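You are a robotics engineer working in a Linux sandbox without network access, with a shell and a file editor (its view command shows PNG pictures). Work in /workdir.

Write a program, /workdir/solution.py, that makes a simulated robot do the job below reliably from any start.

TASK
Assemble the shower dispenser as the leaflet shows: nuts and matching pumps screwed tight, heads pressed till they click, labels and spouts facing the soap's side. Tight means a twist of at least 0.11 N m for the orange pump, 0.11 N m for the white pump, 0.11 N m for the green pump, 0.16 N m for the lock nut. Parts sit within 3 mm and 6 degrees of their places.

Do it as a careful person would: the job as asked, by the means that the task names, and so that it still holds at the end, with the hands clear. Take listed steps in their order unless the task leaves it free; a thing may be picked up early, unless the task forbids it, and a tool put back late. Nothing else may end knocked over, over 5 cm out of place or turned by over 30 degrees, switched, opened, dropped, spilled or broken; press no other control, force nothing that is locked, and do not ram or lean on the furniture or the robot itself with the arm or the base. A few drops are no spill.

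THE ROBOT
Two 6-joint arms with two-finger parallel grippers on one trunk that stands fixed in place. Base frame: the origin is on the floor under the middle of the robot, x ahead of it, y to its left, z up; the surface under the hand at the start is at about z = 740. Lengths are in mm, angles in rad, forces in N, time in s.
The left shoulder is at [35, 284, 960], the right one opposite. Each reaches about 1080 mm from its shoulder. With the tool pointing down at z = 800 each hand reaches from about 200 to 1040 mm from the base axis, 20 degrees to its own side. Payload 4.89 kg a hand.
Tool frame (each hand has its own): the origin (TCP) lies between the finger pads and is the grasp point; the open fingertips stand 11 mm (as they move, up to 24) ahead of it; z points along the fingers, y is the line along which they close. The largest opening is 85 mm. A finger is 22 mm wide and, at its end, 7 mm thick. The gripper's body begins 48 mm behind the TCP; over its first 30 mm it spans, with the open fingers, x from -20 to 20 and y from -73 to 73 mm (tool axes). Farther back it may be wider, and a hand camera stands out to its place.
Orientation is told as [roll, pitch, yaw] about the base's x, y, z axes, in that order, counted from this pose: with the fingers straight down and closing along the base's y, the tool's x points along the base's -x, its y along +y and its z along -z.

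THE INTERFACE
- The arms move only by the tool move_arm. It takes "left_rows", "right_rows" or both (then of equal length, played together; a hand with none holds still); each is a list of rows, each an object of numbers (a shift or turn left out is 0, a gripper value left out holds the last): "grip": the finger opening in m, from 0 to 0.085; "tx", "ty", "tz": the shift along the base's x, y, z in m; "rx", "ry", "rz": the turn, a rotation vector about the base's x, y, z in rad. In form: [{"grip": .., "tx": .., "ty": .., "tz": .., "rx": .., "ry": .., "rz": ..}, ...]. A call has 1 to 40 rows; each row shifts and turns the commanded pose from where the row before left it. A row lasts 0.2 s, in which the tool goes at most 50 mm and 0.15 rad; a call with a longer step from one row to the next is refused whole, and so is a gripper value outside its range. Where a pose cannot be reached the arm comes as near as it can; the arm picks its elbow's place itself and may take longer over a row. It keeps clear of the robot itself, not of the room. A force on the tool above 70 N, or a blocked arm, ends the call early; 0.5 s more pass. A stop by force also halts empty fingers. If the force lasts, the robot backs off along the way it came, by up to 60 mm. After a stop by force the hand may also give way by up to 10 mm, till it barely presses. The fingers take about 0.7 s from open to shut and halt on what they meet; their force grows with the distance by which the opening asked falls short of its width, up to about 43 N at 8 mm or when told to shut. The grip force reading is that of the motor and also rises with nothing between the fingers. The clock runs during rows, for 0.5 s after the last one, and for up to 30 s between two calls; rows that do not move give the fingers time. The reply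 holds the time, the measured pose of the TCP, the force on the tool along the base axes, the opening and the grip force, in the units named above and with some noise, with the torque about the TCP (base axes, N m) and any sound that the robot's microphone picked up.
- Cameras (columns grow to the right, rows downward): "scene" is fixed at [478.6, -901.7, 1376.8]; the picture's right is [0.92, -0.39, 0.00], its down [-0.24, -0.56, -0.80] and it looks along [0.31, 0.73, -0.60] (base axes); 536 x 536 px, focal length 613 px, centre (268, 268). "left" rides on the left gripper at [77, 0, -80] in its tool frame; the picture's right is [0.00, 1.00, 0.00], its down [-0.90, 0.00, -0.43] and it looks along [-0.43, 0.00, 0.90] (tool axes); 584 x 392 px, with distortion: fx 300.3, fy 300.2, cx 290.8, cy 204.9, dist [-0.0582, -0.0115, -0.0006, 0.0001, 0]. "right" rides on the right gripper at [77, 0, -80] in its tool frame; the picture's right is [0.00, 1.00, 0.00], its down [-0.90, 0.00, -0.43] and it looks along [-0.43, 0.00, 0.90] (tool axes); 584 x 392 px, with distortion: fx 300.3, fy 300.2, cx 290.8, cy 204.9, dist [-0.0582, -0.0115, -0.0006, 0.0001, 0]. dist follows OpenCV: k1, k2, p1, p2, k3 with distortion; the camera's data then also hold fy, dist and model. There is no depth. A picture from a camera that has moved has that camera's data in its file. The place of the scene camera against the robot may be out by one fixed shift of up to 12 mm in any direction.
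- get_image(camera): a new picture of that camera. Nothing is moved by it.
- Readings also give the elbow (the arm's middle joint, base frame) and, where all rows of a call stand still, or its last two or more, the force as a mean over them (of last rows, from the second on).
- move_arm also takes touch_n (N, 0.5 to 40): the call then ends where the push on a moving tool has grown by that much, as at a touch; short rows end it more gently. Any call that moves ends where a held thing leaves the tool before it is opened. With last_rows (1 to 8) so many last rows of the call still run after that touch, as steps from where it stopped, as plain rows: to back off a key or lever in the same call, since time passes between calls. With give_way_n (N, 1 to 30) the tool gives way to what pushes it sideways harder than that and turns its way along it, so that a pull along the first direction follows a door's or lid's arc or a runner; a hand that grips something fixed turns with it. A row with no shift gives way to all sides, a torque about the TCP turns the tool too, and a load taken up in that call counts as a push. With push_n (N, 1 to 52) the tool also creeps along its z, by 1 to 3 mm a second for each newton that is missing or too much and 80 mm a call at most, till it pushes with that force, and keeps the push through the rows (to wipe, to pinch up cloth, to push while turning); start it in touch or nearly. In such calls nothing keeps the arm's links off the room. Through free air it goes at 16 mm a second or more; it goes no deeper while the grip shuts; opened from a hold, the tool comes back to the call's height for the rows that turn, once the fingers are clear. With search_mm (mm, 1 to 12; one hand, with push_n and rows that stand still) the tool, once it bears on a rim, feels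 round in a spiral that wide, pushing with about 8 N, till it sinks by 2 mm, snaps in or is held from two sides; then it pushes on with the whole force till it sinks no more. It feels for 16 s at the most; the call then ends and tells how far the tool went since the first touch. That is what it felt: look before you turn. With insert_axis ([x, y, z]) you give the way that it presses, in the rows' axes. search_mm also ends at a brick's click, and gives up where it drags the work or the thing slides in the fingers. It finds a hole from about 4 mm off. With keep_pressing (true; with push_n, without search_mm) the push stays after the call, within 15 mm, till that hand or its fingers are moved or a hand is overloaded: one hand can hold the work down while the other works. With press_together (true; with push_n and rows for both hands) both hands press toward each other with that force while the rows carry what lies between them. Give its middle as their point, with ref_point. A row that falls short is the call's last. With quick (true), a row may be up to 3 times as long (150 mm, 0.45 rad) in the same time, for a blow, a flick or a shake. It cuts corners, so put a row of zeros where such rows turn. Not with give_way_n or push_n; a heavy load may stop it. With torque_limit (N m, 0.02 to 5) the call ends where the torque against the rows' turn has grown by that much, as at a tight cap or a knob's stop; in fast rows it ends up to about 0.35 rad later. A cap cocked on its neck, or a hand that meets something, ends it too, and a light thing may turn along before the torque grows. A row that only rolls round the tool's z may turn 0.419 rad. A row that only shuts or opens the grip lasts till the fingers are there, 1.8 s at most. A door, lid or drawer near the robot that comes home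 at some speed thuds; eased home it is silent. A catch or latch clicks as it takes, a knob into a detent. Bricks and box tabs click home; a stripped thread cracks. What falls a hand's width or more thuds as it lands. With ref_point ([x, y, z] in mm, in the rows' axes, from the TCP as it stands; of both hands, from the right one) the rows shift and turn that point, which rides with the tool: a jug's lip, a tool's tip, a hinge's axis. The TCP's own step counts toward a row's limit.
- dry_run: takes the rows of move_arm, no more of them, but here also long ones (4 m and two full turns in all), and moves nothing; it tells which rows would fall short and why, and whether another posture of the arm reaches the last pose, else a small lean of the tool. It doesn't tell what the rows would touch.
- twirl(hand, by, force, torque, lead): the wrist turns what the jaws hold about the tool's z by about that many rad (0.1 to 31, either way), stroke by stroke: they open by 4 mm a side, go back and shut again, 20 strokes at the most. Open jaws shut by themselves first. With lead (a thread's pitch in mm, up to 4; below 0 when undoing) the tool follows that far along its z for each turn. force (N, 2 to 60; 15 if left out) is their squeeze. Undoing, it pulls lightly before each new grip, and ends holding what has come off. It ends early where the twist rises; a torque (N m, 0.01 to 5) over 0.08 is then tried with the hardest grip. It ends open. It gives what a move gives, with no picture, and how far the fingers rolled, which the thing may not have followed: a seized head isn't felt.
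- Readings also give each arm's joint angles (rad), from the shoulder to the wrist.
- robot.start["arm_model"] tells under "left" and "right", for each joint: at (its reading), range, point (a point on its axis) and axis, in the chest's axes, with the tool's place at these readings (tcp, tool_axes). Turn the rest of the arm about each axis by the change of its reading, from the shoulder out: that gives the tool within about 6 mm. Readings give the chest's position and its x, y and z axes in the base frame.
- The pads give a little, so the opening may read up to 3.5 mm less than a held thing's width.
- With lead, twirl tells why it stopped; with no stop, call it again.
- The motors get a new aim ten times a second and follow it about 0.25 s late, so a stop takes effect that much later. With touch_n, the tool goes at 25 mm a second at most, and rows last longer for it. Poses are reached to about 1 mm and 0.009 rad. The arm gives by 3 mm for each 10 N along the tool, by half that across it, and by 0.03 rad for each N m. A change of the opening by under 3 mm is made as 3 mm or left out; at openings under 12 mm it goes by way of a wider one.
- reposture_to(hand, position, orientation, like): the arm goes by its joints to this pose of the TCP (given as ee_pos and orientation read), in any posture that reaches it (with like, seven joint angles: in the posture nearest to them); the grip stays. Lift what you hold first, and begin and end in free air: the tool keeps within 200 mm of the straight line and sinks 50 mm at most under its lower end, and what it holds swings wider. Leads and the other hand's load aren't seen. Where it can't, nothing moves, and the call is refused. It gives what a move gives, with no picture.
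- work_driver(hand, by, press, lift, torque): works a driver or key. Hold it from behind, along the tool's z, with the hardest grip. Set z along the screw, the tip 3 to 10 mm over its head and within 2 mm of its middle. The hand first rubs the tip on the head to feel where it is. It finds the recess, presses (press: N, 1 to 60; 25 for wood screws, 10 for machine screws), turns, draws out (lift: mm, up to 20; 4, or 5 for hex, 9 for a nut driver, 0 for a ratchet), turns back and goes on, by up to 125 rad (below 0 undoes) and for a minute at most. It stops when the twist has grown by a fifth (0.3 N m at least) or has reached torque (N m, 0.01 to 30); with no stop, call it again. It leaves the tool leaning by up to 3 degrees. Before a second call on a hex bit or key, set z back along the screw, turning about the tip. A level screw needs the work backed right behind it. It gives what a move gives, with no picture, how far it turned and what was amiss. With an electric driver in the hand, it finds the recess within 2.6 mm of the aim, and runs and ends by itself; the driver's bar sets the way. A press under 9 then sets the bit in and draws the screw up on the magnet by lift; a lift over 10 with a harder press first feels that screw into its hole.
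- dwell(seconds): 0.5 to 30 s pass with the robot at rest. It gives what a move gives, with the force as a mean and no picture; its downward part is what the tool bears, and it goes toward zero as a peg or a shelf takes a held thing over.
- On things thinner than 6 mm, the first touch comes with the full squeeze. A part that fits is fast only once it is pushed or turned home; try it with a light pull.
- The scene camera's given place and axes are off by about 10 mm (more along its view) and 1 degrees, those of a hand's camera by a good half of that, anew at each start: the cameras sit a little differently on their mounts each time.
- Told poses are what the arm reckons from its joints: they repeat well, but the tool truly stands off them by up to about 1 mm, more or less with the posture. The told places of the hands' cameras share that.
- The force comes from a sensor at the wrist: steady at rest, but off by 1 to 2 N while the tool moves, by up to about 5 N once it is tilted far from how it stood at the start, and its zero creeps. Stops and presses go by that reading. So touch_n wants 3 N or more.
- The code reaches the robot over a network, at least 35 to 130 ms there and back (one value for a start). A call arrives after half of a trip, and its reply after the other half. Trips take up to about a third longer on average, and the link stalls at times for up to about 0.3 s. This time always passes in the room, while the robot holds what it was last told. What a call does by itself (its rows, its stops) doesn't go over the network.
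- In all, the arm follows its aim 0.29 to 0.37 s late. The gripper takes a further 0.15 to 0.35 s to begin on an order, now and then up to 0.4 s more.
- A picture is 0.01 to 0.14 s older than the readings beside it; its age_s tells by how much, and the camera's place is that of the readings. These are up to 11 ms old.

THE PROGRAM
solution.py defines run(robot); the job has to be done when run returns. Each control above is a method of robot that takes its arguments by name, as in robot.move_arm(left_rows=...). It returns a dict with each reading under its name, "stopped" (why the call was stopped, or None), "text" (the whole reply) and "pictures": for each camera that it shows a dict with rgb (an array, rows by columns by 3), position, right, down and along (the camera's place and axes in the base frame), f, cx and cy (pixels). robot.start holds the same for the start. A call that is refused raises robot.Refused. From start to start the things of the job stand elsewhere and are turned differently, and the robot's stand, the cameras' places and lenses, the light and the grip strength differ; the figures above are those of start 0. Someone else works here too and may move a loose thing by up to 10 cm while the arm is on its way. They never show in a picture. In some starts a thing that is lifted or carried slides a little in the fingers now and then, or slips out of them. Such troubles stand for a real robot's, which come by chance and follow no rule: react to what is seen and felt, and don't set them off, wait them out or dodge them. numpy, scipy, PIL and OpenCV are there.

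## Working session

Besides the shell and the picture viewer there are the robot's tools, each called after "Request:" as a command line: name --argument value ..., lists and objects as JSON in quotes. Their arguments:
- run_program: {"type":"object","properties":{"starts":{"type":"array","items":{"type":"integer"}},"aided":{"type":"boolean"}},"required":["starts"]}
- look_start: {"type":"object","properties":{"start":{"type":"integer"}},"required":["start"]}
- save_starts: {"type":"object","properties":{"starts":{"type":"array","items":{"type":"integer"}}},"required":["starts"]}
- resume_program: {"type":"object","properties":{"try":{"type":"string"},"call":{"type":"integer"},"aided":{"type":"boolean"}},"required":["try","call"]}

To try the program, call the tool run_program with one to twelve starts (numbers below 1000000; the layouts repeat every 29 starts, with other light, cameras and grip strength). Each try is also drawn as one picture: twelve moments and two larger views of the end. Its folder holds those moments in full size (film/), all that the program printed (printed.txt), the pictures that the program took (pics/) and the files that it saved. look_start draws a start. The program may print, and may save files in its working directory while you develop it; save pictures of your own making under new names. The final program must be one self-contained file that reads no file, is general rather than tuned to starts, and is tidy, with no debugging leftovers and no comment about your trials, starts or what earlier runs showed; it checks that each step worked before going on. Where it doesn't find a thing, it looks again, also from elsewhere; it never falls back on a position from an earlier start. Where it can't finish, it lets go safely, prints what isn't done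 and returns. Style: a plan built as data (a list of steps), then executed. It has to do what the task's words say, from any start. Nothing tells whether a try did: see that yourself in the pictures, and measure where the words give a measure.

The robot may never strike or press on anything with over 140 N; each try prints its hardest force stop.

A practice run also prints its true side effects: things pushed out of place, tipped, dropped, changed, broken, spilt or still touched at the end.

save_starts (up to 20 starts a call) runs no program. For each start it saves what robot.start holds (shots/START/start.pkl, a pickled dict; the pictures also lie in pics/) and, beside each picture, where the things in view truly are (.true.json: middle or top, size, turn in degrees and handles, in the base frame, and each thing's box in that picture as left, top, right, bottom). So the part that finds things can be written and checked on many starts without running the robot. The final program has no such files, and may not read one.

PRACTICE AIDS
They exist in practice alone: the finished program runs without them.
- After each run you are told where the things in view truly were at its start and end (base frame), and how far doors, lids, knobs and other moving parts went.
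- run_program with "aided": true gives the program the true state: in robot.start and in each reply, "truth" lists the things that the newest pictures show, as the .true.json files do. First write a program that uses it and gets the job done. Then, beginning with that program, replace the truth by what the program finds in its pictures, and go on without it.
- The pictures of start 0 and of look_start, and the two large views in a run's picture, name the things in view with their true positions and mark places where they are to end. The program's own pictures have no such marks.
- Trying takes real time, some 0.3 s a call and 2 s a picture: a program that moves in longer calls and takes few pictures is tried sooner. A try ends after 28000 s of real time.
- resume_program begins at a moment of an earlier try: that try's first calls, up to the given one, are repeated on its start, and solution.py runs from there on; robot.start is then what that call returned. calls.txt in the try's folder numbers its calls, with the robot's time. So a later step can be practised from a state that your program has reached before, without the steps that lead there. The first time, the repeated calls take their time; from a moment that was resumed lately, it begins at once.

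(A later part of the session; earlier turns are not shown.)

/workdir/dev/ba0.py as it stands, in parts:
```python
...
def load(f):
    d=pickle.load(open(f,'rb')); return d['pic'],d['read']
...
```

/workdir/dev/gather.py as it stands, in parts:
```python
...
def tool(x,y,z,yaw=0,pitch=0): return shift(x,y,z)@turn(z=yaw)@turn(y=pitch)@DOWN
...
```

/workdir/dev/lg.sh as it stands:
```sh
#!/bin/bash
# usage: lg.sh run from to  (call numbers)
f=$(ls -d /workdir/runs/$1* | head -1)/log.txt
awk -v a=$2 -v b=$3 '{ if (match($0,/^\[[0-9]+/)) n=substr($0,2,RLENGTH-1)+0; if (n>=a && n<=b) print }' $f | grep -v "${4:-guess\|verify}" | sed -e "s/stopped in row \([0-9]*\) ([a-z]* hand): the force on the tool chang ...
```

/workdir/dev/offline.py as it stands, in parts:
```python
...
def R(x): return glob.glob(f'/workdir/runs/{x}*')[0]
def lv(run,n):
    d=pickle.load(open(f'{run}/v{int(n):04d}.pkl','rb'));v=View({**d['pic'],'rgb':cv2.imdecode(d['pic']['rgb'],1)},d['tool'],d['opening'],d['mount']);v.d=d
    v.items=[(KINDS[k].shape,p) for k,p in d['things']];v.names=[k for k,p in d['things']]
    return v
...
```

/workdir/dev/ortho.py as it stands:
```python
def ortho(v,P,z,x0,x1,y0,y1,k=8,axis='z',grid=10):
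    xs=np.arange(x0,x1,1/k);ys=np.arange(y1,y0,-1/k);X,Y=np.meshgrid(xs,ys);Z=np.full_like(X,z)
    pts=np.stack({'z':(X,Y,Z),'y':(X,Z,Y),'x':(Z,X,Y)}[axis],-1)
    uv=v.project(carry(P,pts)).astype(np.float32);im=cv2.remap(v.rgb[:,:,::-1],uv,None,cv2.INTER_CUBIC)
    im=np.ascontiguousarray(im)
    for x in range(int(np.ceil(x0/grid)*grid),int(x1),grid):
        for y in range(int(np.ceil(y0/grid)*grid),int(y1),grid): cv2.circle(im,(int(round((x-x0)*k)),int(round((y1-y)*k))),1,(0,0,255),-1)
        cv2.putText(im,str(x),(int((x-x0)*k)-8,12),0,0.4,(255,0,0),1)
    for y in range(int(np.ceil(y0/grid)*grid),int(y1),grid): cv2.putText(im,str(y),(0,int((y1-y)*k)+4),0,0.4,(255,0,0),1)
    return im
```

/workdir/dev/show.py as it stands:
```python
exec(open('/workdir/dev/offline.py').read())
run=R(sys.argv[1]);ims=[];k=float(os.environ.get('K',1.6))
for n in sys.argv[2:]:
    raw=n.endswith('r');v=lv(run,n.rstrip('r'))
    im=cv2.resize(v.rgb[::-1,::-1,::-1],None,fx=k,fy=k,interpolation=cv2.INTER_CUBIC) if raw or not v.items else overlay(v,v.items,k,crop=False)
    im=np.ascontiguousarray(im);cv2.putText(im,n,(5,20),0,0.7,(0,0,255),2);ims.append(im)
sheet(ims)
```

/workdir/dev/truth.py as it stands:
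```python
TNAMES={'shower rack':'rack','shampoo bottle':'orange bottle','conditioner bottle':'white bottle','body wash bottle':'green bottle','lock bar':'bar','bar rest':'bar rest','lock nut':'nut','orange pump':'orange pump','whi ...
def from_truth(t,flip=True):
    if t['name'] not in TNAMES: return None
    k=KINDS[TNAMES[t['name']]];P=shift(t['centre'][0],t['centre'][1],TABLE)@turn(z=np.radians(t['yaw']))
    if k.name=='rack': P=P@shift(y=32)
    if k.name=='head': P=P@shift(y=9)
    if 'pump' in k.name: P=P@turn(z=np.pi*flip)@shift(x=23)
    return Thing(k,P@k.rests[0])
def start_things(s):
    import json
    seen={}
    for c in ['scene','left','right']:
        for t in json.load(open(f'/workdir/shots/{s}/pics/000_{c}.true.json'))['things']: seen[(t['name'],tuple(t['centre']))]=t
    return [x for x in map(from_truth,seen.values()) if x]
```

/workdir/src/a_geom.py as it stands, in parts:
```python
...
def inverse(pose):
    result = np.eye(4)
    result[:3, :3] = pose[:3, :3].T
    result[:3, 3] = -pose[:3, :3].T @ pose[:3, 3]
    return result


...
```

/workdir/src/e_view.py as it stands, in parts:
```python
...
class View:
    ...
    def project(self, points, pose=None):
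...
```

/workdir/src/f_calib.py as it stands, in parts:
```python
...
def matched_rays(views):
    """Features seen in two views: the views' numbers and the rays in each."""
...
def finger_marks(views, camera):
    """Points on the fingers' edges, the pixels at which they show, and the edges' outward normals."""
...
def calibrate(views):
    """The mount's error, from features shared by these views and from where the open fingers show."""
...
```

View /workdir/pics/m.png

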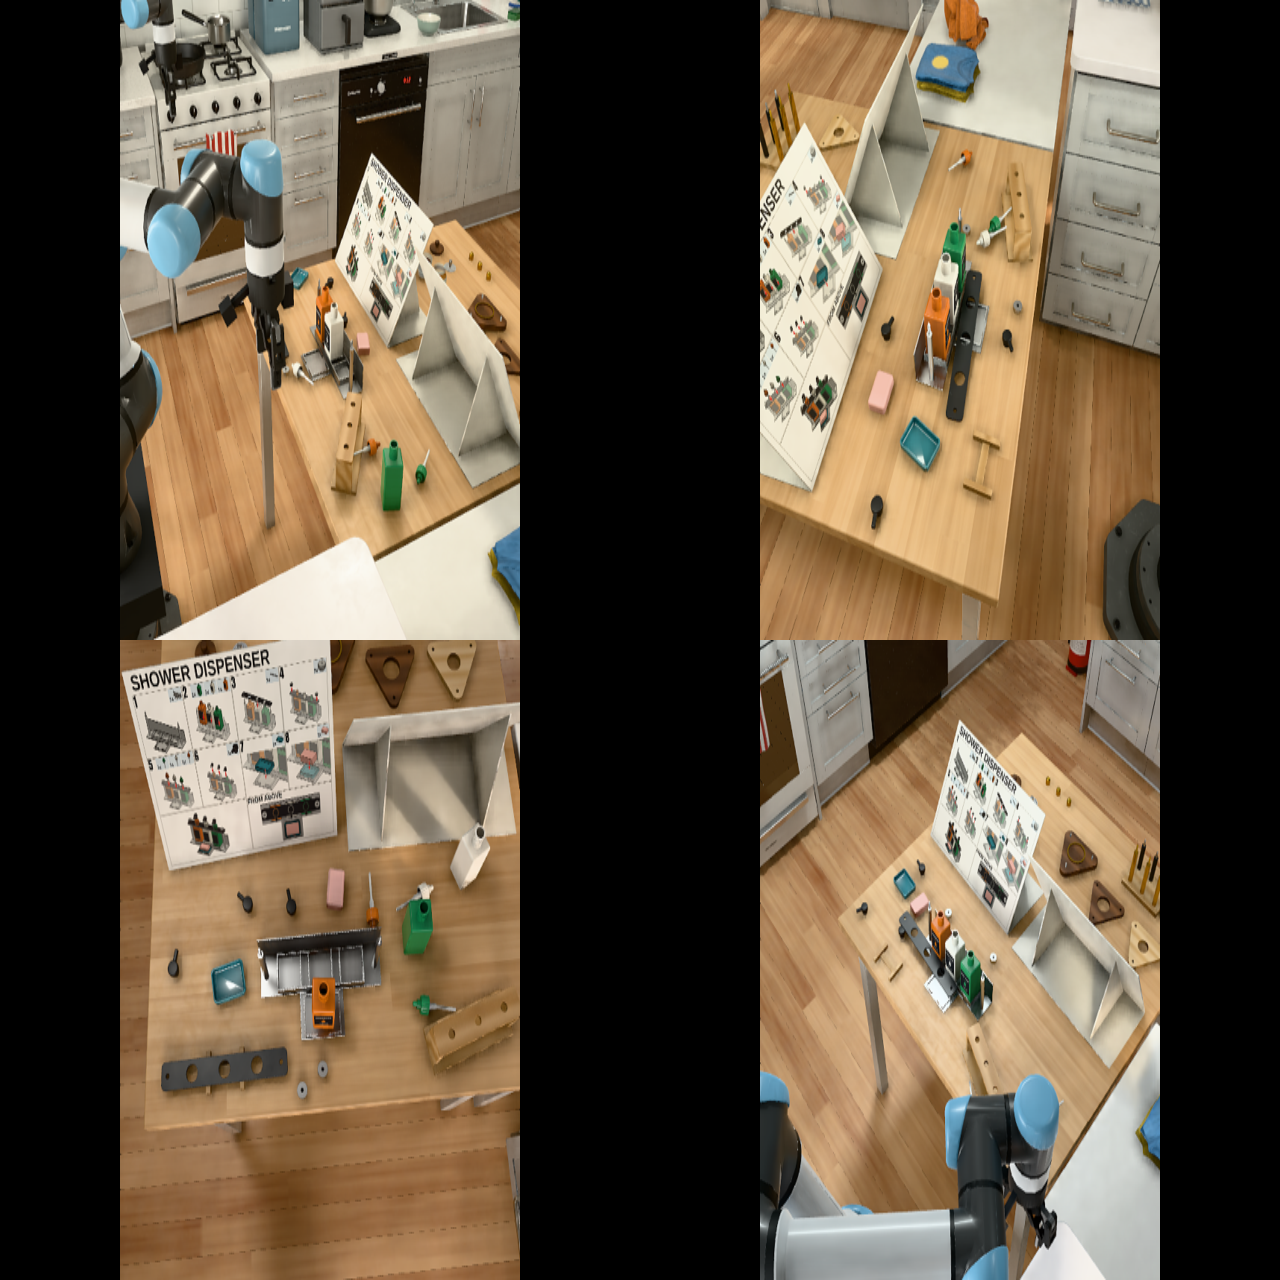

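```bash
cd /workdir; for s in 182 190 193 185 198 184 186 194; do echo == $s; n=$(grep "===== lay lay the dish" runs/027_start$s/log.txt | head -1 | sed 's/^\[\([0-9]*\).*/\1/'); W=150 dev/lg.sh 027_start$s $n 2000 | grep "take\|seen soap\|measure soap\|lowered\|inspect\|Mishap\|gripped soap\|search" | head -18 | cut -d' ' -f3- ; done
```

```text
== 182
inspect head 2 [-0.26 0.18 1.14] [-0. 0. -0.03] 0.8
take dish right tilts 0.28 0.28 width 74.2 to [ 741. -102. 746.]
lowered [ 0.3 -0.27 6.9 ]
move_arm {'push_n': 8, 'search_mm': 3, 'insert_axis': [0, 0, -1]} -> [728.3, -102.5, 771.3] [-0.002, -0.272, -0.026] 75.3 {'stopped': 'sto
search [[-1.9, -0.5, -6.6]] it sank and bears again, or is held fro [-1.1 -0.7 1.9]
lowered [-1.7 -0.67 0. ]
inspect dish 2 [ 0.52 -1.97 0.66] [ 0. 0. -0.01] 0.82
take soap left tilts 0.28 0.28 width 60.8 to [ 741. -102. 750.]
measure soap 2 [-0.24 0.35 0. ] [0. 0. 0.] 0.98
gripped soap 62.0 [ 0.4 -0.8 -0.1] [-0.26 0.39 0.03]
seen soap [ 0.32 -0.06 -0.62] [0. 0. 0.] 0.93 apart 0.16 
seen soap [ 0.56 -0.2 -0.66] [0. 0. 0.] 0.92 apart 0.15 
lowered [0.26 0.24 3.3 ]
inspect soap 2 [-0.37 0.81 1.46] [-0. 0. 0.02] 1.0
== 190
inspect head 2 [0.05 0.36 0.73] [-0. 0. -0.04] 0.94
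take dish left tilts 0.28 0.28 width 74.2 to [743. -69. 746.]
take dish left tilts 0.28 0.28 width 74.2 to [743. -69. 746.]
take dish left tilts 0.28 0.28 width 74.2 to [743. -69. 746.]
take dish left tilts 0.28 0.28 width 74.2 to [743. -69. 746.]
lowered [ 0.31 -0.68 0.4 ]
inspect dish 2 [-0.71 -1.54 0.31] [ 0. 0. -0.01] 0.82
take soap left tilts 0.28 0.28 width 60.8 to [743. -70. 750.]
measure soap 2 [0.43 0.07 0. ] [0. 0. 0.] 0.92
gripped soap 62.0 [-0.7 1.1 1.1] [-0.42 0.51 -0.13]
seen soap [ 0.39 -0.05 -0.5 ] [-0. 0. 0.] 1.0 apart 0.09 
seen soap [ 0.4 -0.18 -0.61] [-0. 0. 0.] 0.96 apart 0.13 
lowered [ 0.31 -0.24 3. ]
inspect soap 2 [ 1.6 -1.01 1.09] [-0. -0. -0.] 1.0
== 193
inspect head 2 [-0.3 0.23 -0.44] [-0. 0. -0.03] 0.84
take dish left tilts 0.28 0.28 width 74.2 to [ 735. -143. 746.]
lowered [ 0.05 -0.22 0.2 ]
inspect dish 2 [-0.68 -0.19 0.2 ] [ 0. 0.01 -0. ] 0.83
take soap left tilts 0.28 0.28 width 60.8 to [ 735. -144. 750.]
measure soap 2 [ 0.15 -0.36 0. ] [0. 0. 0.] 0.93
gripped soap 62.1 [0.5 0.6 0.3] [ 0.3 -0.49 0.18]
seen soap [ 0.84 0.01 -0.45] [ 0. 0.01 -0. ] 0.95 apart 0.32 
seen soap [ 0.53 0.2 -0.41] [-0. 0.01 -0. ] 0.97 apart 0.15 
lowered [-0.03 -0.37 3.6 ]
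inspect soap 2 [-0.6 -2.73 0.34] [-0. -0. 0.01] 1.0
soap does not sit right
is no room for the hand
is no room for the hand
is no room for the hand
is no room for the hand
is no room for the hand
is no room for the hand
== 185
inspect head 2 [ 0.14 -0.44 -0.42] [-0. 0. 0.] 0.93
take dish left tilts 0.28 0.28 width 74.2 to [733. -63. 746.]
lowered [0.36 0.12 0. ]
inspect dish 2 [-0.45 -1.03 0.41] [0. 0.01 0. ] 0.76
take soap left tilts 0.28 0.28 width 60.8 to [732. -64. 750.]
measure soap 2 [ 0.16 -0.12 0. ] [0. 0. 0.01] 0.67
gripped soap 61.9 [0.6 0. 0. ] [-0.14 -0.01 0.31]
seen soap [ 1.25 0.02 -0.28] [-0. 0. 0.] 0.88 apart 0.78 
seen soap [ 1.12 -0. -0.72] [-0. -0. 0.] 0.99 apart 0.5 
lowered [ 0.08 -0.27 3.7 ]
inspect soap 2 [-0.25 -2.3 1.19] [ 0. -0. 0.01] 1.0
soap does not sit right
is no room for the hand
is no room for the hand
is no room for the hand
is no room for the hand
is no room for the hand
is no room for the hand
== 198
inspect head 2 [-0.51 0.57 -0.68] [-0. 0. -0.01] 0.93
take dish left tilts 0.28 0.28 width 74.2 to [729. 35. 746.]
lowered [ 0.71 -0.39 0.2 ]
inspect dish 2 [-0.73 -0.38 0.19] [-0. 0. 0.01] 0.75
take soap left tilts 0.28 0.28 width 60.8 to [728. 34. 750.]
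measure soap 2 [ 0.42 -0.48 0. ] [0. 0. 0.] 0.86
gripped soap 61.9 [ 1.5 -0.9 0.7] [-0.36 -0.19 0.37]
seen soap [ 0.57 0.13 -0.11] [-0. 0.01 -0. ] 0.91 apart 0.33 
seen soap [ 0.84 0.03 -0.49] [ 0. 0. -0.] 0.98 apart 0.37 
lowered [ 0.23 -0.69 2.9 ]
inspect soap 2 [ 1.56 -1.08 0.96] [ 0. -0. 0.] 1.0
== 184
inspect head 2 [-0.01 -0.79 0.79] [-0. -0. -0.05] 0.88
take dish left tilts 0.28 0.28 width 74.2 to [728. -15. 746.]
lowered [0.2 0.31 0.1 ]
inspect dish 2 [ 0.69 -3.03 0.72] [-0. -0.02 -0.01] 0.82
take soap left tilts 0.28 0.28 width 60.8 to [730. -17. 750.]
measure soap 2 [ 3.29 -1.81 0. ] [0. 0. 0.] 0.72
gripped soap 62.0 [0.8 1. 0.6] [ 0.4 0.07 -0.68]
seen soap [-0.34 -0.01 0.15] [-0. 0. 0.] 0.82 apart 0.18 
seen soap [-0.52 -0.05 0.33] [-0. -0.01 0. ] 0.85 apart 0.17 
lowered [ 0.44 -0.5 3.3 ]
inspect soap 2 [ 0.47 -0.91 -1.65] [-0. -0. -0.01] 0.74
== 186
inspect head 2 [-0.68 0.57 -0.95] [-0. 0. 0.] 0.89
take dish left tilts 0.28 0.28 width 74.2 to [ 736. -100. 746.]
lowered [ 0.03 -0.02 0.3 ]
inspect dish 2 [-0.32 -0.25 0.15] [0. 0.01 0.01] 0.8
take soap left tilts 0.28 0.28 width 60.8 to [ 735. -101. 750.]
measure soap 2 [ 0.3 -0.04 0. ] [0. 0. 0.] 0.89
gripped soap 62.0 [-1. -0.3 0.7] [-0.72 0.72 -0.05]
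seen soap [ 0.04 0.13 -0.66] [-0. 0.01 0. ] 0.95 apart 0.38 
seen soap [ 0.1 0.15 -0.68] [-0. 0.01 0. ] 0.97 apart 0.34 
lowered [ 0.28 -0.3 2.8 ]
inspect soap 2 [-0.31 -1.28 0.93] [-0. -0. -0.] 1.0
== 194
inspect head 2 [0.21 0.78 0.03] [-0. 0. 0.03] 0.92
take dish left tilts 0.28 0.28 width 74.2 to [739. -93. 746.]
lowered [ 0.42 -0.56 0. ]
inspect dish 2 [ 0.31 -0.49 0.29] [-0. 0.01 0. ] 0.84
take soap left tilts 0.28 0.28 width 60.8 to [739. -94. 750.]
measure soap 2 [-0.09 -0.4 0. ] [ 0. 0. -0.] 0.73
gripped soap 62.0 [ 0.3 0.3 -0.6] [ 0.27 0.14 -0.33]
seen soap [-0.65 -0.02 -2.27] [-0. 0.03 0. ] 0.95 apart 1.75 SLID
seen soap [-0.57 -0.02 -2.68] [-0. 0.05 0. ] 0.88 apart 1.98 SLID
take soap left tilts 0.28 0.28 width 60.8 to [739. -94. 750.]
measure soap 2 [0.46 0.74 0. ] [0. 0. 0.] 0.7
gripped soap 62.0 [ 1.3 0.4 -0.6] [ 0.17 -0.06 0.01]
seen soap [-0.96 -0.04 -1.25] [-0. 0.03 0. ] 0.92 apart 1.51 SLID
seen soap [-1.11 0.08 -0.9 ] [-0. 0.04 0. ] 0.88 apart 1.52 SLID
take soap left tilts 0.28 0.28 width 60.8 to [739. -94. 750.]
measure soap 2 [0.1 1.82 0. ] [ 0. 0. -0.] 0.9
gripped soap 62.0 [ 0.7 0.1 -0.2] [ 0.09 0.56 -0.38]
seen soap [ 0.64 -0.06 -0.39] [-0. 0. -0.] 0.98 apart 0.29 
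```

```bash
cd /workdir; W=150 dev/lg.sh 027_start184 50 1175 "guess\|verify\|feel\|twirl\|found\|label\|move_arm" | awk '/===== screw/{skip=1} /===== press/{skip=0} !skip' | sed -n '10,120p' | cut -c1-130
```

```text
[69 169s] inspect orange bottle 2 [0.57 0.61 1.3 ] [-0. 0. -0.01] 0.88
[69 169s] ===== lay lay the white bottle at x = 0 mm of the rack
[69 169s] take white bottle right tilts 0.0 0.0 width 47.4 to [794. -15. 746.]
[73 178s] measure white bottle 2 [0.96 0.64 0. ] [0. 0. 0.01] 0.82
[76 183s] gripped white bottle 46.4 [ 0.3 -0.1 1.4] [ 0.15 0.12 -1.06]
[80 192s] seen white bottle [-0.11 0.04 -0.08] [0. 0. 0.] 0.85 apart 0.23 
[82 196s] seen white bottle [-0.09 -0.17 -0.05] [ 0. 0. -0.] 0.9 apart 0.15 
[82 196s] measure rack 2 [-0.04 -0.38 0. ] [0. 0. 0.] 0.93
[84 204s] lowered [ 0.17 -0.2 0.4 ]
[89 211s] measure rack 2 [ 0.24 -0.18 0. ] [0. 0. 0.] 0.86
[89 211s] inspect white bottle 2 [-0.18 -0.8 1.01] [-0. -0. 0.] 0.93
[89 211s] ===== lay lay the green bottle at x = 72 mm of the rack
[89 211s] take green bottle right tilts 0.0 0.0 width 47.4 to [795. -88. 746.]
[93 220s] measure green bottle 2 [0.13 0.75 0. ] [0. 0. 0.] 0.97
[96 225s] gripped green bottle 46.0 [0.3 0. 1.1] [-0.25 0.12 -0.46]
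[100 235s] seen green bottle [0.13 0.05 0.21] [-0. 0. -0.] 0.83 apart 0.16 
[100 235s] measure rack 1 [-0.33 0.15 0. ] [0. 0. 0.] 0.9
[102 243s] lowered [ 0.74 -0.16 0.4 ]
[107 251s] measure rack 2 [ 0.4 -0.03 0. ] [ 0. 0. -0.] 0.81
[107 251s] inspect green bottle 2 [-0.45 0.68 0.74] [ 0. 0. -0.01] 0.92
Mishap: the green bottle does not sit right
[210 468s] take green bottle right tilts 0.0 0.0 width 47.4 to [794. -90. 746.]
[215 510s] measure rack 2 [-0.14 3.47 0. ] [0. 0. 0.] 0.91
[218 515s] gripped green bottle 46.4 [ 1.1 -1. 1.7] [ 0.04 -0.3 -0.52]
[222 526s] seen green bottle [ 1.48 -0.09 0.2 ] [ 0. 0.01 -0. ] 0.88 apart 0.44 
[222 526s] measure rack 1 [-0.01 -1.1 0. ] [ 0. 0. -0.] 0.94
[224 533s] lowered [ 0.59 0.14 15.84]
[225 536s] search [[0.8, 2.0, -13.4]] it sank and bears again, or is held fro [ 0.3 -0.5 0.4]
[226 537s] lowered [0.99 3.04 1.24]
[231 545s] measure rack 2 [0.55 0.3 0. ] [0. 0. 0.] 0.79
[231 545s] inspect green bottle 2 [-0.13 -0.29 0.58] [-0. -0. -0.01] 0.92
Mishap: the green bottle does not sit right
[330 738s] take green bottle right tilts 0.52 0.52 width 47.4 to [793. -90. 746.]
[335 759s] measure rack 2 [0.82 3.54 0. ] [0. 0. 0.01] 0.83
[338 765s] gripped green bottle 46.0 [ 0.5 -0.2 0.1] [-0.16 0.35 -0.43]
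[342 775s] seen green bottle [-0.44 0.61 0.16] [ 0. -0. 0.] 0.81 apart 0.45 
[342 775s] measure rack 1 [-1.09 0.43 0. ] [0. 0. 0.] 0.9
[344 782s] lowered [ 0.29 -0.12 14.88]
[345 801s] search [[2.2, 3.3, -0.5]] [ 0.8 -2.1 5.1]
[346 802s] lowered [ 2.19 4.38 -0.12]
[351 810s] measure rack 2 [ 0.71 -0.82 0. ] [ 0. 0. -0.01] 0.79
[351 810s] inspect green bottle 2 [ 0.2 -0.11 0.51] [-0.01 0. 0.01] 0.88
[351 810s] ===== lay lay the bar at x = 0 mm of the rack
[351 810s] take bar right tilts 0.0 0.0 width 39.6 to [795. -15. 846.]
[355 818s] measure bar 2 [1.97 1.92 0. ] [0. 0. 0.01] 0.96
[358 824s] gripped bar 40.0 [ 0.6 -0.5 0.8] [ 0.09 -0.06 0.09]
[362 830s] seen bar [-0.39 -0.19 0.13] [ 0. -0. 0.] 0.91 apart 0.23 
[364 833s] seen bar [-0.12 -0.12 -0.2 ] [ 0. -0. -0.] 0.95 apart 0.15 
[364 833s] measure rack 2 [2.06 0.74 0. ] [0. 0. 0.01] 0.75
[366 837s] lowered [-0.48 0.36 25.1 ]
[367 854s] search [[0.9, -0.9, -0.9]] [ 1.6 -1.1 7.3]
[368 855s] lowered [ 0.12 -0.64 23.8 ]
Mishap: the bar does not go in
[371 862s] seen bar [-0.2 -0.01 -1.03] [-0. 0.01 0. ] 0.92 apart 0.36 
[474 1066s] take bar right tilts 0.0 0.0 width 39.6 to [794. -18. 846.]
[480 1089s] measure bar 2 [1.97 1.68 0. ] [0. 0. 0.01] 0.95
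[483 1094s] gripped bar 40.0 [ 0. -0.3 -0.1] [0.22 0.16 0.39]
[487 1100s] seen bar [ 0.22 -0.09 0.04] [ 0. -0. 0.] 0.91 apart 0.14 
[489 1104s] seen bar [-0.06 -0.11 0.42] [ 0. -0. 0.] 0.91 apart 0.15 
[489 1104s] measure rack 2 [-0.89 2.89 0. ] [0. 0. 0.] 0.87
[491 1108s] lowered [ 0.11 0.24 21.3 ]
[492 1117s] search [[1.9, -0.2, -0.3]] it sank and bears again, or is held fro [-2. -0.5 0.7]
[493 1118s] lowered [ 1.81 -0.46 -0.8 ]
[498 1126s] measure rack 2 [ 1.01 -0.22 0. ] [0. 0. 0.] 0.86
[498 1126s] inspect bar 2 [0.63 0.54 1.27] [-0. 0.01 0. ] 0.91
[498 1126s] ===== draw draw the white bottle at x = 0 mm of the rack
[498 1126s] pull 0
[731 2199s] ===== press press the head at x = -72 mm of the rack
[731 2199s] take head left tilts 0.0 0.0 width 23.8 to [794. 57. 884.]
[736 2214s] measure head 2 [ 1.19 -6.77 0. ] [ 0. 0. -0.] 0.87
[739 2219s] gripped head 24.0 [1. 0.1 0.9] [-0.01 -0.36 -0.66]
[743 2225s] seen head [-1.19 -0.03 -0.95] [-0. -0. -0.04] 0.48 apart 1.17 SLID
[745 2229s] seen head [-1.4 -0.11 -0.62] [-0. 0.01 -0.04] 0.44 apart 1.32 SLID
[749 2236s] take head left tilts 0.0 0.0 width 23.8 to [794. 57. 884.]
[753 2242s] measure head 2 [ 0.17 -3.66 0. ] [ 0. 0. -0.08] 0.84
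[756 2247s] gripped head 24.0 [ 0.5 -0.5 0.6] [ 0.25 -0.43 -0.16]
[760 2252s] seen head [-0.13 -0.06 -0.06] [-0. 0. -0.] 0.41 apart 0.15 SLID
[762 2256s] seen head [-1.34 -0.13 -0.51] [-0. 0.02 0.01] 0.41 apart 1.03 SLID
[766 2263s] take head left tilts 0.0 0.0 width 23.8 to [794. 57. 884.]
[770 2269s] measure head 2 [ 0.72 -2.58 0. ] [0. 0. 0.02] 0.87
[773 2274s] gripped head 23.6 [0.2 0.2 0.5] [-0.27 -0.12 -0.26]
[777 2280s] seen head [-1.31 -0.06 5.34] [0. 0.06 0.02] 0.62 apart 1.4 SLID
[779 2284s] seen head [-0.84 -0.12 5.99] [0. 0.08 0.01] 0.36 apart 1.72 SLID
[783 2291s] take head left tilts 0.0 0.0 width 23.8 to [794. 57. 884.]
[787 2297s] measure head 2 [ 1.55 -2.55 0. ] [ 0. 0. -0.01] 0.89
[790 2302s] gripped head 23.6 [0.3 0. 0.7] [-0.06 0.01 -0.86]
[794 2308s] seen head [-2.03 -0.08 -1.03] [-0. 0.03 0.05] 0.5 apart 1.72 SLID
[796 2311s] seen head [-2.51 0.01 -1.23] [ 0. 0.02 -0.01] 0.49 apart 1.91 SLID
[796 2311s] measure rack 2 [-2.38 -2.67 0. ] [ 0. 0. -0.] 0.77
[796 2311s] mate [-1.47 -0.22 0. ] 0.57
[798 2315s] lowered [ 0.13 -0.35 9.7 ]
[799 2330s] search [[0.8, 2.2, -3.5]] it sank and bears again, or is held from [-4. 1.9 1.8]
[800 2331s] lowered [0.93 1.95 6. ]
[801 2333s] push 15 [788.5 56. 920.3] 0.1 [-6.5 2.7 13.9] None
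[802 2334s] push 25 [788.9 55.9 918.6] 1.9 [-7.5 3. 23.6] None
[803 2336s] push 35 [790.5 55.1 914.5] 6.3 [-3.1 0.6 29.2] None
[804 2337s] push 45 [791.6 55.5 900.6] 20.1 [-0.3 0.4 30. ] None
[810 2348s] push 15 [789.6 56.2 932.4] 1.0 [ 2.3 0.5 13.8] None
[811 2349s] push 25 [789.7 56. 932.2] 1.3 [-0.7 1.4 25.9] None
[812 2350s] push 35 [789.7 56.7 928.2] 4.9 [ 0.9 0.9 27.9] snap
[817 2358s] measure rack 2 [ 0.3 -0.45 0. ] [ 0. 0. -0.] 0.8
[817 2358s] inspect head 2 [ 0.49 -0.34 1.98] [ 0. 0. -0.14] 0.75
Mishap: the head does not sit right
[921 2568s] measure rack 2 [-2.5 -0.41 0. ] [0. 0. 0.] 0.74
[924 2573s] gripped head 23.6 [3.5 7.4 1. ] [ 0.22 3.74 -1.48]
[927 2577s] push 15 [792.9 56.2 918.2] 0.2 [-1.5 0.8 14.8] None
[928 2578s] push 25 [792.9 56.4 918.2] 0.2 [-2.8 0.5 24.8] None
[929 2580s] push 35 [793.5 56.3 917.9] 0.9 [-4.5 1.1 35. ] None
[930 2581s] push 45 [794.2 56.1 903.6] 14.8 [ 0.4 -0.4 28.9] None
[936 2592s] push 15 [792.8 55.4 928.7] 0.2 [-1.3 0.9 14.8] None
[937 2594s] push 25 [793. 55.4 928.5] 0.5 [-2.4 1. 24.8] None
```

```bash
cd /workdir; W=150 dev/lg.sh 027_start185 224 410 "guess\|verify" | head -40; n=$(grep "===== lay lay the dish" runs/027_start190/log.txt | head -1 | sed 's/^\[\([0-9]*\).*/\1/'); W=150 dev/lg.sh 027_start190 $n 2000 | grep "seen dish\|measure dish"
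```

```text
[224 890s] take white pump left tilts 0.79 0.79 width 28.4 to [798. -64. 866.]
[229 909s] measure white pump 2 [-3.99 -0.29 0.71] [ 0.04 -0. 0. ] 0.13
Mishap: the white pump is not where it was
[281 1004s] found white pump (([672.6, -22.7, 754.7]), 62)
[281 1004s] take white pump right tilts 0.26 1.31 width 28.4 to [798. -64. 866.]
[286 1025s] measure white pump 2 [0.75 0.86 0.75] [ 0.01 -0. 0. ] 0.88
[288 1029s] feel touch7[1.1 1.47 6.46] [-0.3 1. 1.3]
Mishap: the fingers met something on their way round the white pump
[339 1121s] take white pump right tilts 0.26 1.31 width 28.4 to [798. -64. 866.]
[344 1142s] measure white pump 2 [0.95 0.84 0.42] [ 0.01 -0.01 0. ] 0.83
[346 1145s] feel touch7[1.62 1.19 5.58] [-0.3 1.3 2.5]
Mishap: the fingers met something on their way round the white pump
[397 1236s] take white pump right tilts 0.52 1.05 width 28.4 to [798. -64. 866.]
[402 1258s] measure white pump 2 [0.95 0.78 1.07] [ 0.02 -0.01 0. ] 0.94
[404 1261s] feel None [-0.44 -0.46 0.47] [0.2 2.8 1.8]
[405 1263s] gripped white pump 28.8 [1.8 0.6 2.1] [ 0.51 -0.05 0.32]
[409 1270s] seen white pump [-0.06 -0.03 0.65] [-0. -0.01 0. ] 0.8 apart 0.24 
[407 1421s] measure dish 2 [ 0.29 -0.06 0. ] [0. 0. 0.01] 0.71
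[414 1433s] seen dish [ 1.03 -0.12 0.32] [ 0. -0.03 -0. ] 0.79 apart 1.29 SLID
[416 1439s] seen dish [-0.69 -0.18 1.17] [ 0. -0.01 -0. ] 0.78 apart 0.28 
[424 1453s] measure dish 2 [-0.2 -0.08 0. ] [0. 0. 0.] 0.79
[431 1465s] seen dish [ 1.62 -0.17 2.68] [ 0. 0.05 -0. ] 0.7 apart 2.63 SLID
[433 1472s] seen dish [-2.05 -0.09 1.75] [ 0. -0.01 -0. ] 0.81 apart 0.58 
[441 1486s] measure dish 2 [ 0.41 -0.48 0. ] [0. 0. 0.] 0.73
[448 1498s] seen dish [-0.75 0.17 0.13] [ 0. -0.04 -0. ] 0.81 apart 0.65 
[450 1503s] seen dish [-1.47 0.06 -0.58] [-0. -0.01 -0. ] 0.87 apart 1.34 SLID
[452 1510s] seen dish [-1.87 -0. 0.32] [ 0. -0.01 -0. ] 0.77 apart 1.12 SLID
[460 1524s] measure dish 2 [-1.64 -0.44 0. ] [0. 0. 0.] 0.8
[467 1536s] seen dish [0.62 0.12 0.19] [ 0. -0.04 -0. ] 0.82 apart 1.01 SLID
[469 1541s] seen dish [ 0.19 -0.04 -0.26] [ 0. -0.01 -0. ] 0.78 apart 0.14 
```

```bash
cd /workdir; export OMP_NUM_THREADS=1 OPENBLAS_NUM_THREADS=1; cat src/f_calib.py; W=150 dev/lg.sh 027_start184 107 110 xx; W=150 dev/lg.sh 027_start184 160 211 "guess"; cat > dev/x10.py <<'E'
exec(open('/workdir/dev/offline.py').read())
for r in sorted(glob.glob('/workdir/runs/02[67]_*')):
    s=sorted(glob.glob(r+'/s0*.pkl'))[0];st=pickle.load(open(s,'rb'))
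    print(r[-3:],*[np.r_[m[:3,3],np.degrees(Rotation.from_matrix(m[:3,:3]).as_rotvec())] for m in st['mounts']])
E
python dev/x10.py; K=1.1 python dev/show.py 027_start184 3 13 30 34 40 107
```

```text
# ---------------------------------------------------------------- where a hand camera really sits

# Edges of an open finger that show against the room: both ends, y counted from the pad.
FINGER_EDGES = (((10, 1.5, 8.7), (10, 5.5, 8.7)), ((5, 0, 11), (-5, 0, 11)), ((-11, 0, 4), (-11, 0, -22)))


def matched_rays(views):
    """Features seen in two views: the views' numbers and the rays in each."""
    sift, matcher = cv2.SIFT_create(2000, contrastThreshold=0.015), cv2.BFMatcher()
    found = []
    for view in views:
        mask = cv2.erode(view.free.astype(np.uint8), np.ones((25, 25), np.uint8))
        spots, descriptors = sift.detectAndCompute(cv2.cvtColor(view.rgb, cv2.COLOR_RGB2GRAY), mask)
        small = np.array([spot.size < 12 for spot in spots])
        found.append((view.rays(np.array([spot.pt for spot in spots])[small] - 0.25), descriptors[small]))
    pairs = []
    for i, j in itertools.combinations(range(len(views)), 2):
        back = [match.trainIdx for match in matcher.match(found[j][1], found[i][1])]
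        for best, second in matcher.knnMatch(found[i][1], found[j][1], k=2):
            ray_a, ray_b = found[i][0][best.queryIdx], found[j][0][best.trainIdx]
            rides_along = np.linalg.norm(ray_a - ray_b) < 0.03
            if best.distance < 0.75 * second.distance and back[best.trainIdx] == best.queryIdx and not rides_along:
                pairs.append((i, j, ray_a, ray_b))
    return [np.array(column) for column in zip(*pairs)]


def finger_marks(views, camera):
    """Points on the fingers' edges, the pixels at which they show, and the edges' outward normals."""
    view, half = views[0], np.mean([v.opening for v in views]) / 2
    backlit = np.sort([v.smooth for v in views], 0)[-3:].mean(0)
    edges = [carry(view.tool, (np.linspace(*ends, 9) + (0, half, 0)) * (1, side, 1))
             for ends in FINGER_EDGES for side in (1, -1)]
    points = np.vstack(edges)
    normals = normals_of(view, points, np.repeat([unit(edge[-1] - edge[0]) for edge in edges], 9, 0))
    pads = [carry(view.tool, (0, side * (half + 2), -5)) for _ in FINGER_EDGES for side in (1, -1)]
    normals *= np.sign(((view.project(points) - view.project(np.repeat(pads, 9, 0))) * normals).sum(1))[:, None]
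    shifts = np.array(list(itertools.product(np.arange(-16, 16.1, 1.0), repeat=3)))
    pixels = view.project(points - shifts[:, None], camera)
    light = np.log(backlit.mean(2) + 10)
    step = light[view.index(pixels + 3 * normals)] - light[view.index(pixels - 3 * normals)]
    pixels = pixels[np.tanh(step).sum(1).argmax()]
    offsets = np.arange(-6, 6.1, 0.5)
    places, weights = peaks_of(view.contrast(pixels, normals, offsets, backlit), offsets)
    seen = np.median(places[np.arange(len(points)), weights.argmax(1)].reshape(-1, 9), 1)
    return points, pixels + normals * np.repeat(seen, 9)[:, None], normals


def calibrate(views):
    """The mount's error, from features shared by these views and from where the open fingers show."""
    first, second, rays_a, rays_b = matched_rays(views)
    told = np.array([view.told for view in views])
    camera = views[0].tool @ np.mean([inverse(view.tool) @ view.told for view in views], 0)
    points, pixels, normals = finger_marks(views, camera)

    def mount(x):
        return shift(*x[:3]) @ turn(*x[3:] / 1000)

    def errors(x):
        """In pixels: how far matched rays miss each other, and how far the fingers are off."""
        poses = told @ mount(x)
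        a, b = poses[first], poses[second]
        ray_a, ray_b = (np.einsum("nij,nj->ni", p[:, :3, :3], rays) for p, rays in ((a, rays_a), (b, rays_b)))
        base = b[:, :3, 3] - a[:, :3, 3]
        plane_a, plane_b = np.cross(base, ray_b), np.cross(base, ray_a)
        slope = sum((np.einsum("nij,ni->nj", p[:, :3, :2], plane) ** 2).sum(1)
                    for p, plane in ((a, plane_a), (b, plane_b)))
        return (views[0].focal[0] * (ray_a * plane_a).sum(1) / np.sqrt(slope + 1e-9),
                ((views[0].project(points, camera @ mount(x)) - pixels) * normals).sum(1))

    def weighted(x, weights):
        miss, off = errors(x)
        return np.r_[weights * miss, 1.5 * off, x / 10]

    x = least_squares(weighted, np.zeros(6), args=(0.0,), method="lm").x
    for scale in (6, 4, 2, 1, 0.6, 0.4, 0.4):
        x = least_squares(weighted, x, args=(1 / (1 + (errors(x)[0] / scale) ** 2),), method="lm").x
    return mount(x)
[107 251s] measure rack 2 [ 0.4 -0.03 0. ] [ 0. 0. -0.] 0.81
[107 251s] inspect green bottle 2 [-0.45 0.68 0.74] [ 0. 0. -0.01] 0.92
[109 255s] label green bottle [0.05 0.5 nan 0.39]
Mishap: the green bottle does not sit right
[160 347s] verify rack [-0.2 -2.8 0. ] 0.72
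[160 347s] verify bar [-0.8 -1. 0. ] 0.53
[160 347s] verify dish [1.3 0.1 0. ] 0.61
[160 347s] verify soap [-0.6 -0.2 0. ] 0.59
[160 347s] verify holder [-0.3 0.2 0. ] 0.7
[160 347s] verify head [-1.2 -0.3 0. ] 0.71
[160 347s] verify head [-0.3 1. 0. ] 0.66
[160 347s] verify head [-0.2 1.2 0. ] 0.7
[160 347s] verify orange pump [-0.1 -0.1 0.6] 0.85
[160 347s] verify green pump [-0. 0.2 -0.3] 0.95
[160 347s] verify nut [0.2 0. 0. ] 0.7
[160 347s] verify nut [0. 0.2 0. ] 0.69
[160 347s] verify white pump [ 0.5 -0.5 1.4] 0.77
[210 468s] found bar False
[210 468s] found soap (([813.6, 200.9, 740. ]), 102)
[210 468s] found nut (([ 942.8, -102.2, 740. ]), 0)
[210 468s] found nut (([646. , -72.9, 740. ]), -2)
[210 468s] take green bottle right tilts 0.0 0.0 width 47.4 to [794. -90. 746.]
145 [ 2.99 -0.53  4.89  0.24 -0.08 -0.12] [-1.58 -3.71 12.21 -0.4   0.03 -0.31]
146 [ 4.29  7.88  1.04  0.89 -0.38  0.08] [-1.07  1.4  -6.26 -0.3  -0.1   0.19]
148 [-2.35 -6.38 -3.3   0.68  0.21 -0.25] [ 2.02 -1.29  4.48  0.48  0.2  -0.29]
149 [-1.82  1.45  1.34  0.25 -0.17  0.52] [ 2.75 -2.89 -0.21  0.02 -0.18  0.11]
150 [ 0.04 -1.47 10.57  0.19 -0.41 -0.18] [  4.47  -4.42 -11.3   -0.4   -0.29   0.11]
151 [ 1.09 -0.47 -0.51  0.08 -0.44  0.22] [-1.17 -4.57  4.36  0.38  0.05  0.23]
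152 [-0.26 -2.45  1.68  0.13 -0.12 -0.42] [ 0.92 -2.89 11.09 -0.76 -0.01  0.12]
158 [ 0.44  0.23 -8.37 -0.36 -0.12 -0.21] [ 2.75  2.53  9.9  -0.17 -0.11 -0.26]
162 [-4.19  0.95  0.27 -0.69  0.02  0.54] [-2.3   1.03 -5.2   0.38  0.76 -0.4 ]
163 [ 2.9   0.5   2.85  0.77  0.28 -0.21] [ 4.23  3.45 -2.31  0.21 -0.23  0.37]
166 [-7.44 -3.16 11.14 -0.32  0.13 -0.45] [ 2.55 -1.51  1.64 -0.02  0.09  0.25]
168 [ 1.18  1.18 -2.05  0.22 -0.23 -0.04] [-2.24 -2.8  -9.42 -0.13 -0.22 -0.22]
175 [ 8.03 -4.59  0.17  0.92 -0.28  0.11] [-3.42  1.9  -9.27  0.53  0.09  0.19]
182 [-0.86  2.47  2.53 -0.1  -0.4   0.17] [ 0.85 -2.07  8.43  0.49  0.4  -0.14]
183 [-5.62  1.6  -0.13 -0.13 -0.25 -0.21] [0.54 2.5  4.04 0.2  0.12 0.73]
184 [-1.37 -4.7  15.29  0.06  0.34 -0.47] [-2.12  4.18  2.51  0.37  0.14 -0.06]
185 [-6.67  4.91  0.5  -0.74 -0.06  0.39] [-3.75  5.78 10.81 -0.39 -0.57 -0.57]
186 [ 5.02  1.22  2.71  0.28 -1.37  0.07] [-1.51  2.12 -4.19 -0.08  0.71  0.41]
189 [ 3.44  0.37  6.79 -0.29  0.17 -0.04] [ 2.61 -3.68  5.6  -0.27  0.53  0.48]
190 [-0.04  3.05 -2.75  0.59  0.52 -0.64] [ 1.08 -0.55  4.07 -0.17  0.07 -0.03]
193 [-3.38 -1.92 -0.41 -0.38 -0.48 -0.3 ] [-1.01  1.14  3.43  0.03  0.11 -0.33]
194 [ 7.47  2.29 -1.77 -0.14  0.19 -0.41] [ 2.08  0.64 -6.99  0.03  0.21 -0.27]
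196 [ 0.59  8.51  0.85 -0.61  0.27  0.43] [ 4.77 -2.02 -3.11 -0.02  0.04  0.17]
198 [-8.03  6.23  0.19  0.5  -0.28 -0.41] [ 2.92  4.58  4.92 -0.01 -0.41 -0.02]
```

View /workdir/pics/m.png

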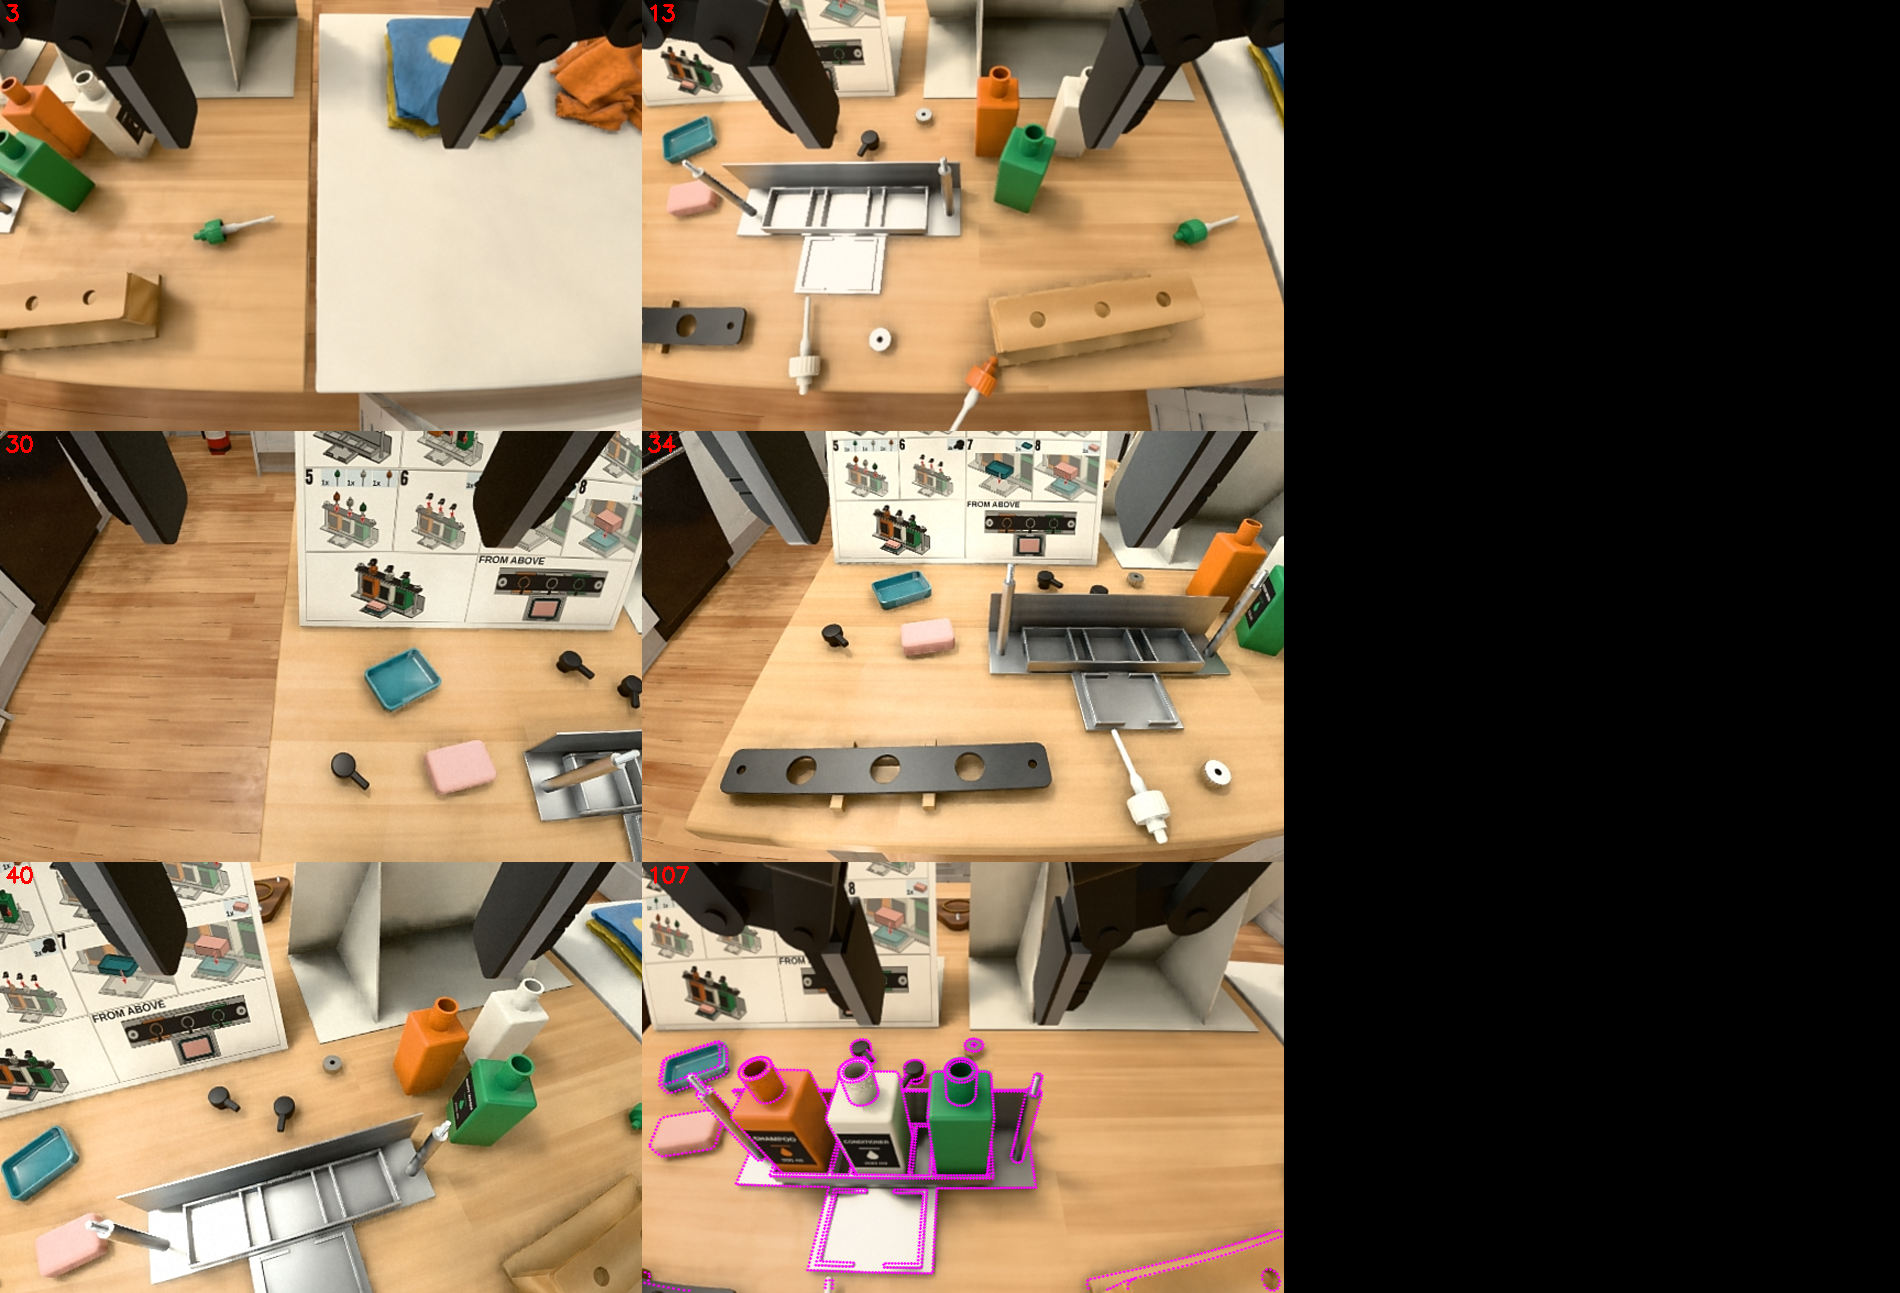

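```bash
cd /workdir; export OMP_NUM_THREADS=1 OPENBLAS_NUM_THREADS=1; grep -h "label\|found green bot" runs/027_start184/log.txt; grep -h "label" runs/02[567]*/log.txt | sed 's/.*bottle//' | python -c "
import sys,numpy as np
for l in sys.stdin:
    v=np.array(l.strip(' []\n').split(),float);s=np.sort(np.nan_to_num(v,nan=-1))
    if s[-1]<0.8 or s[-2]>0.25: print(v)
"; cat > dev/x12.py <<'E'
exec(open('/workdir/dev/offline.py').read())
def tour_views(run,hand):
    vs=[]
    for f in sorted(glob.glob(run+'/v00*.pkl'))[:24]:
        d=pickle.load(open(f,'rb'))
        if d['hand']==hand and not d['things']: vs.append(lv(run,int(f[-8:-4])))
    return vs
if __name__=='__main__':
  ims=[]
  for r,h in (('027_start184','left'),('027_start184','right'),('026_start166','left')):
    vs=tour_views(R(r),h)
    camera=vs[0].tool@np.mean([inverse(v.tool)@v.told for v in vs],0)
    pts,px,nr=finger_marks(vs,camera)
    m=calibrate(vs)
    off=((vs[0].project(pts,camera@m)-px)*nr).sum(1)
    print(r,h,len(vs),m[:3,3],off.reshape(-1,9).mean(1),[v.opening for v in vs][:3])
    first,second,a,b=matched_rays(vs);print(len(first))
    im=np.sort([v.smooth for v in vs],0)[-3:].mean(0).astype(np.uint8)[:,:,::-1]
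    im=cv2.resize(im,None,fx=3,fy=3,interpolation=cv2.INTER_CUBIC)
    for p in px: cv2.circle(im,tuple(((p+.5)*3-.5).round().astype(int)),1,(0,0,255),-1)
    ims.append(im[700:1100,200:1550])
  cv2.imwrite('/workdir/pics/m.png',np.vstack(ims))
E
python dev/x12.py
```

```text
[50 94s] label orange bottle [0.03  nan 0.01 0.14]
[50 94s] found green bottle (array([ 823.3, -226.7,  740. ]), 67)
[50 94s] label green bottle [ 0.14 -0.04  0.05  0.04]
[50 94s] label white bottle [1.41  nan 0.1  0.07]
[109 255s] label green bottle [0.05 0.5   nan 0.39]
[231 545s] label green bottle [0.02  nan  nan 1.35]
[  nan  0.05  0.1  -0.01]
027_start184 left 12 [-1.37 -4.7  15.29] [-0.81  1.73  0.99 -2.32 -0.73  2.26] [85.2, 85.2, 85.2]
2664
027_start184 right 12 [-2.12  4.18  2.51] [ 0.   -0.13  0.12  0.07 -0.1  -0.06] [85.2, 85.2, 85.2]
1414
026_start166 left 12 [-7.44 -3.16 11.14] [-0.05 -0.16  0.07  0.23 -0.1  -0.21] [85.3, 85.3, 85.3]
2194Traceback (most recent call last):
  File "<string>", line 4, in <module>
    v=np.array(l.strip(' []\n').split(),float);s=np.sort(np.nan_to_num(v,nan=-1))
ValueError: could not convert string to float: '184s]'
```

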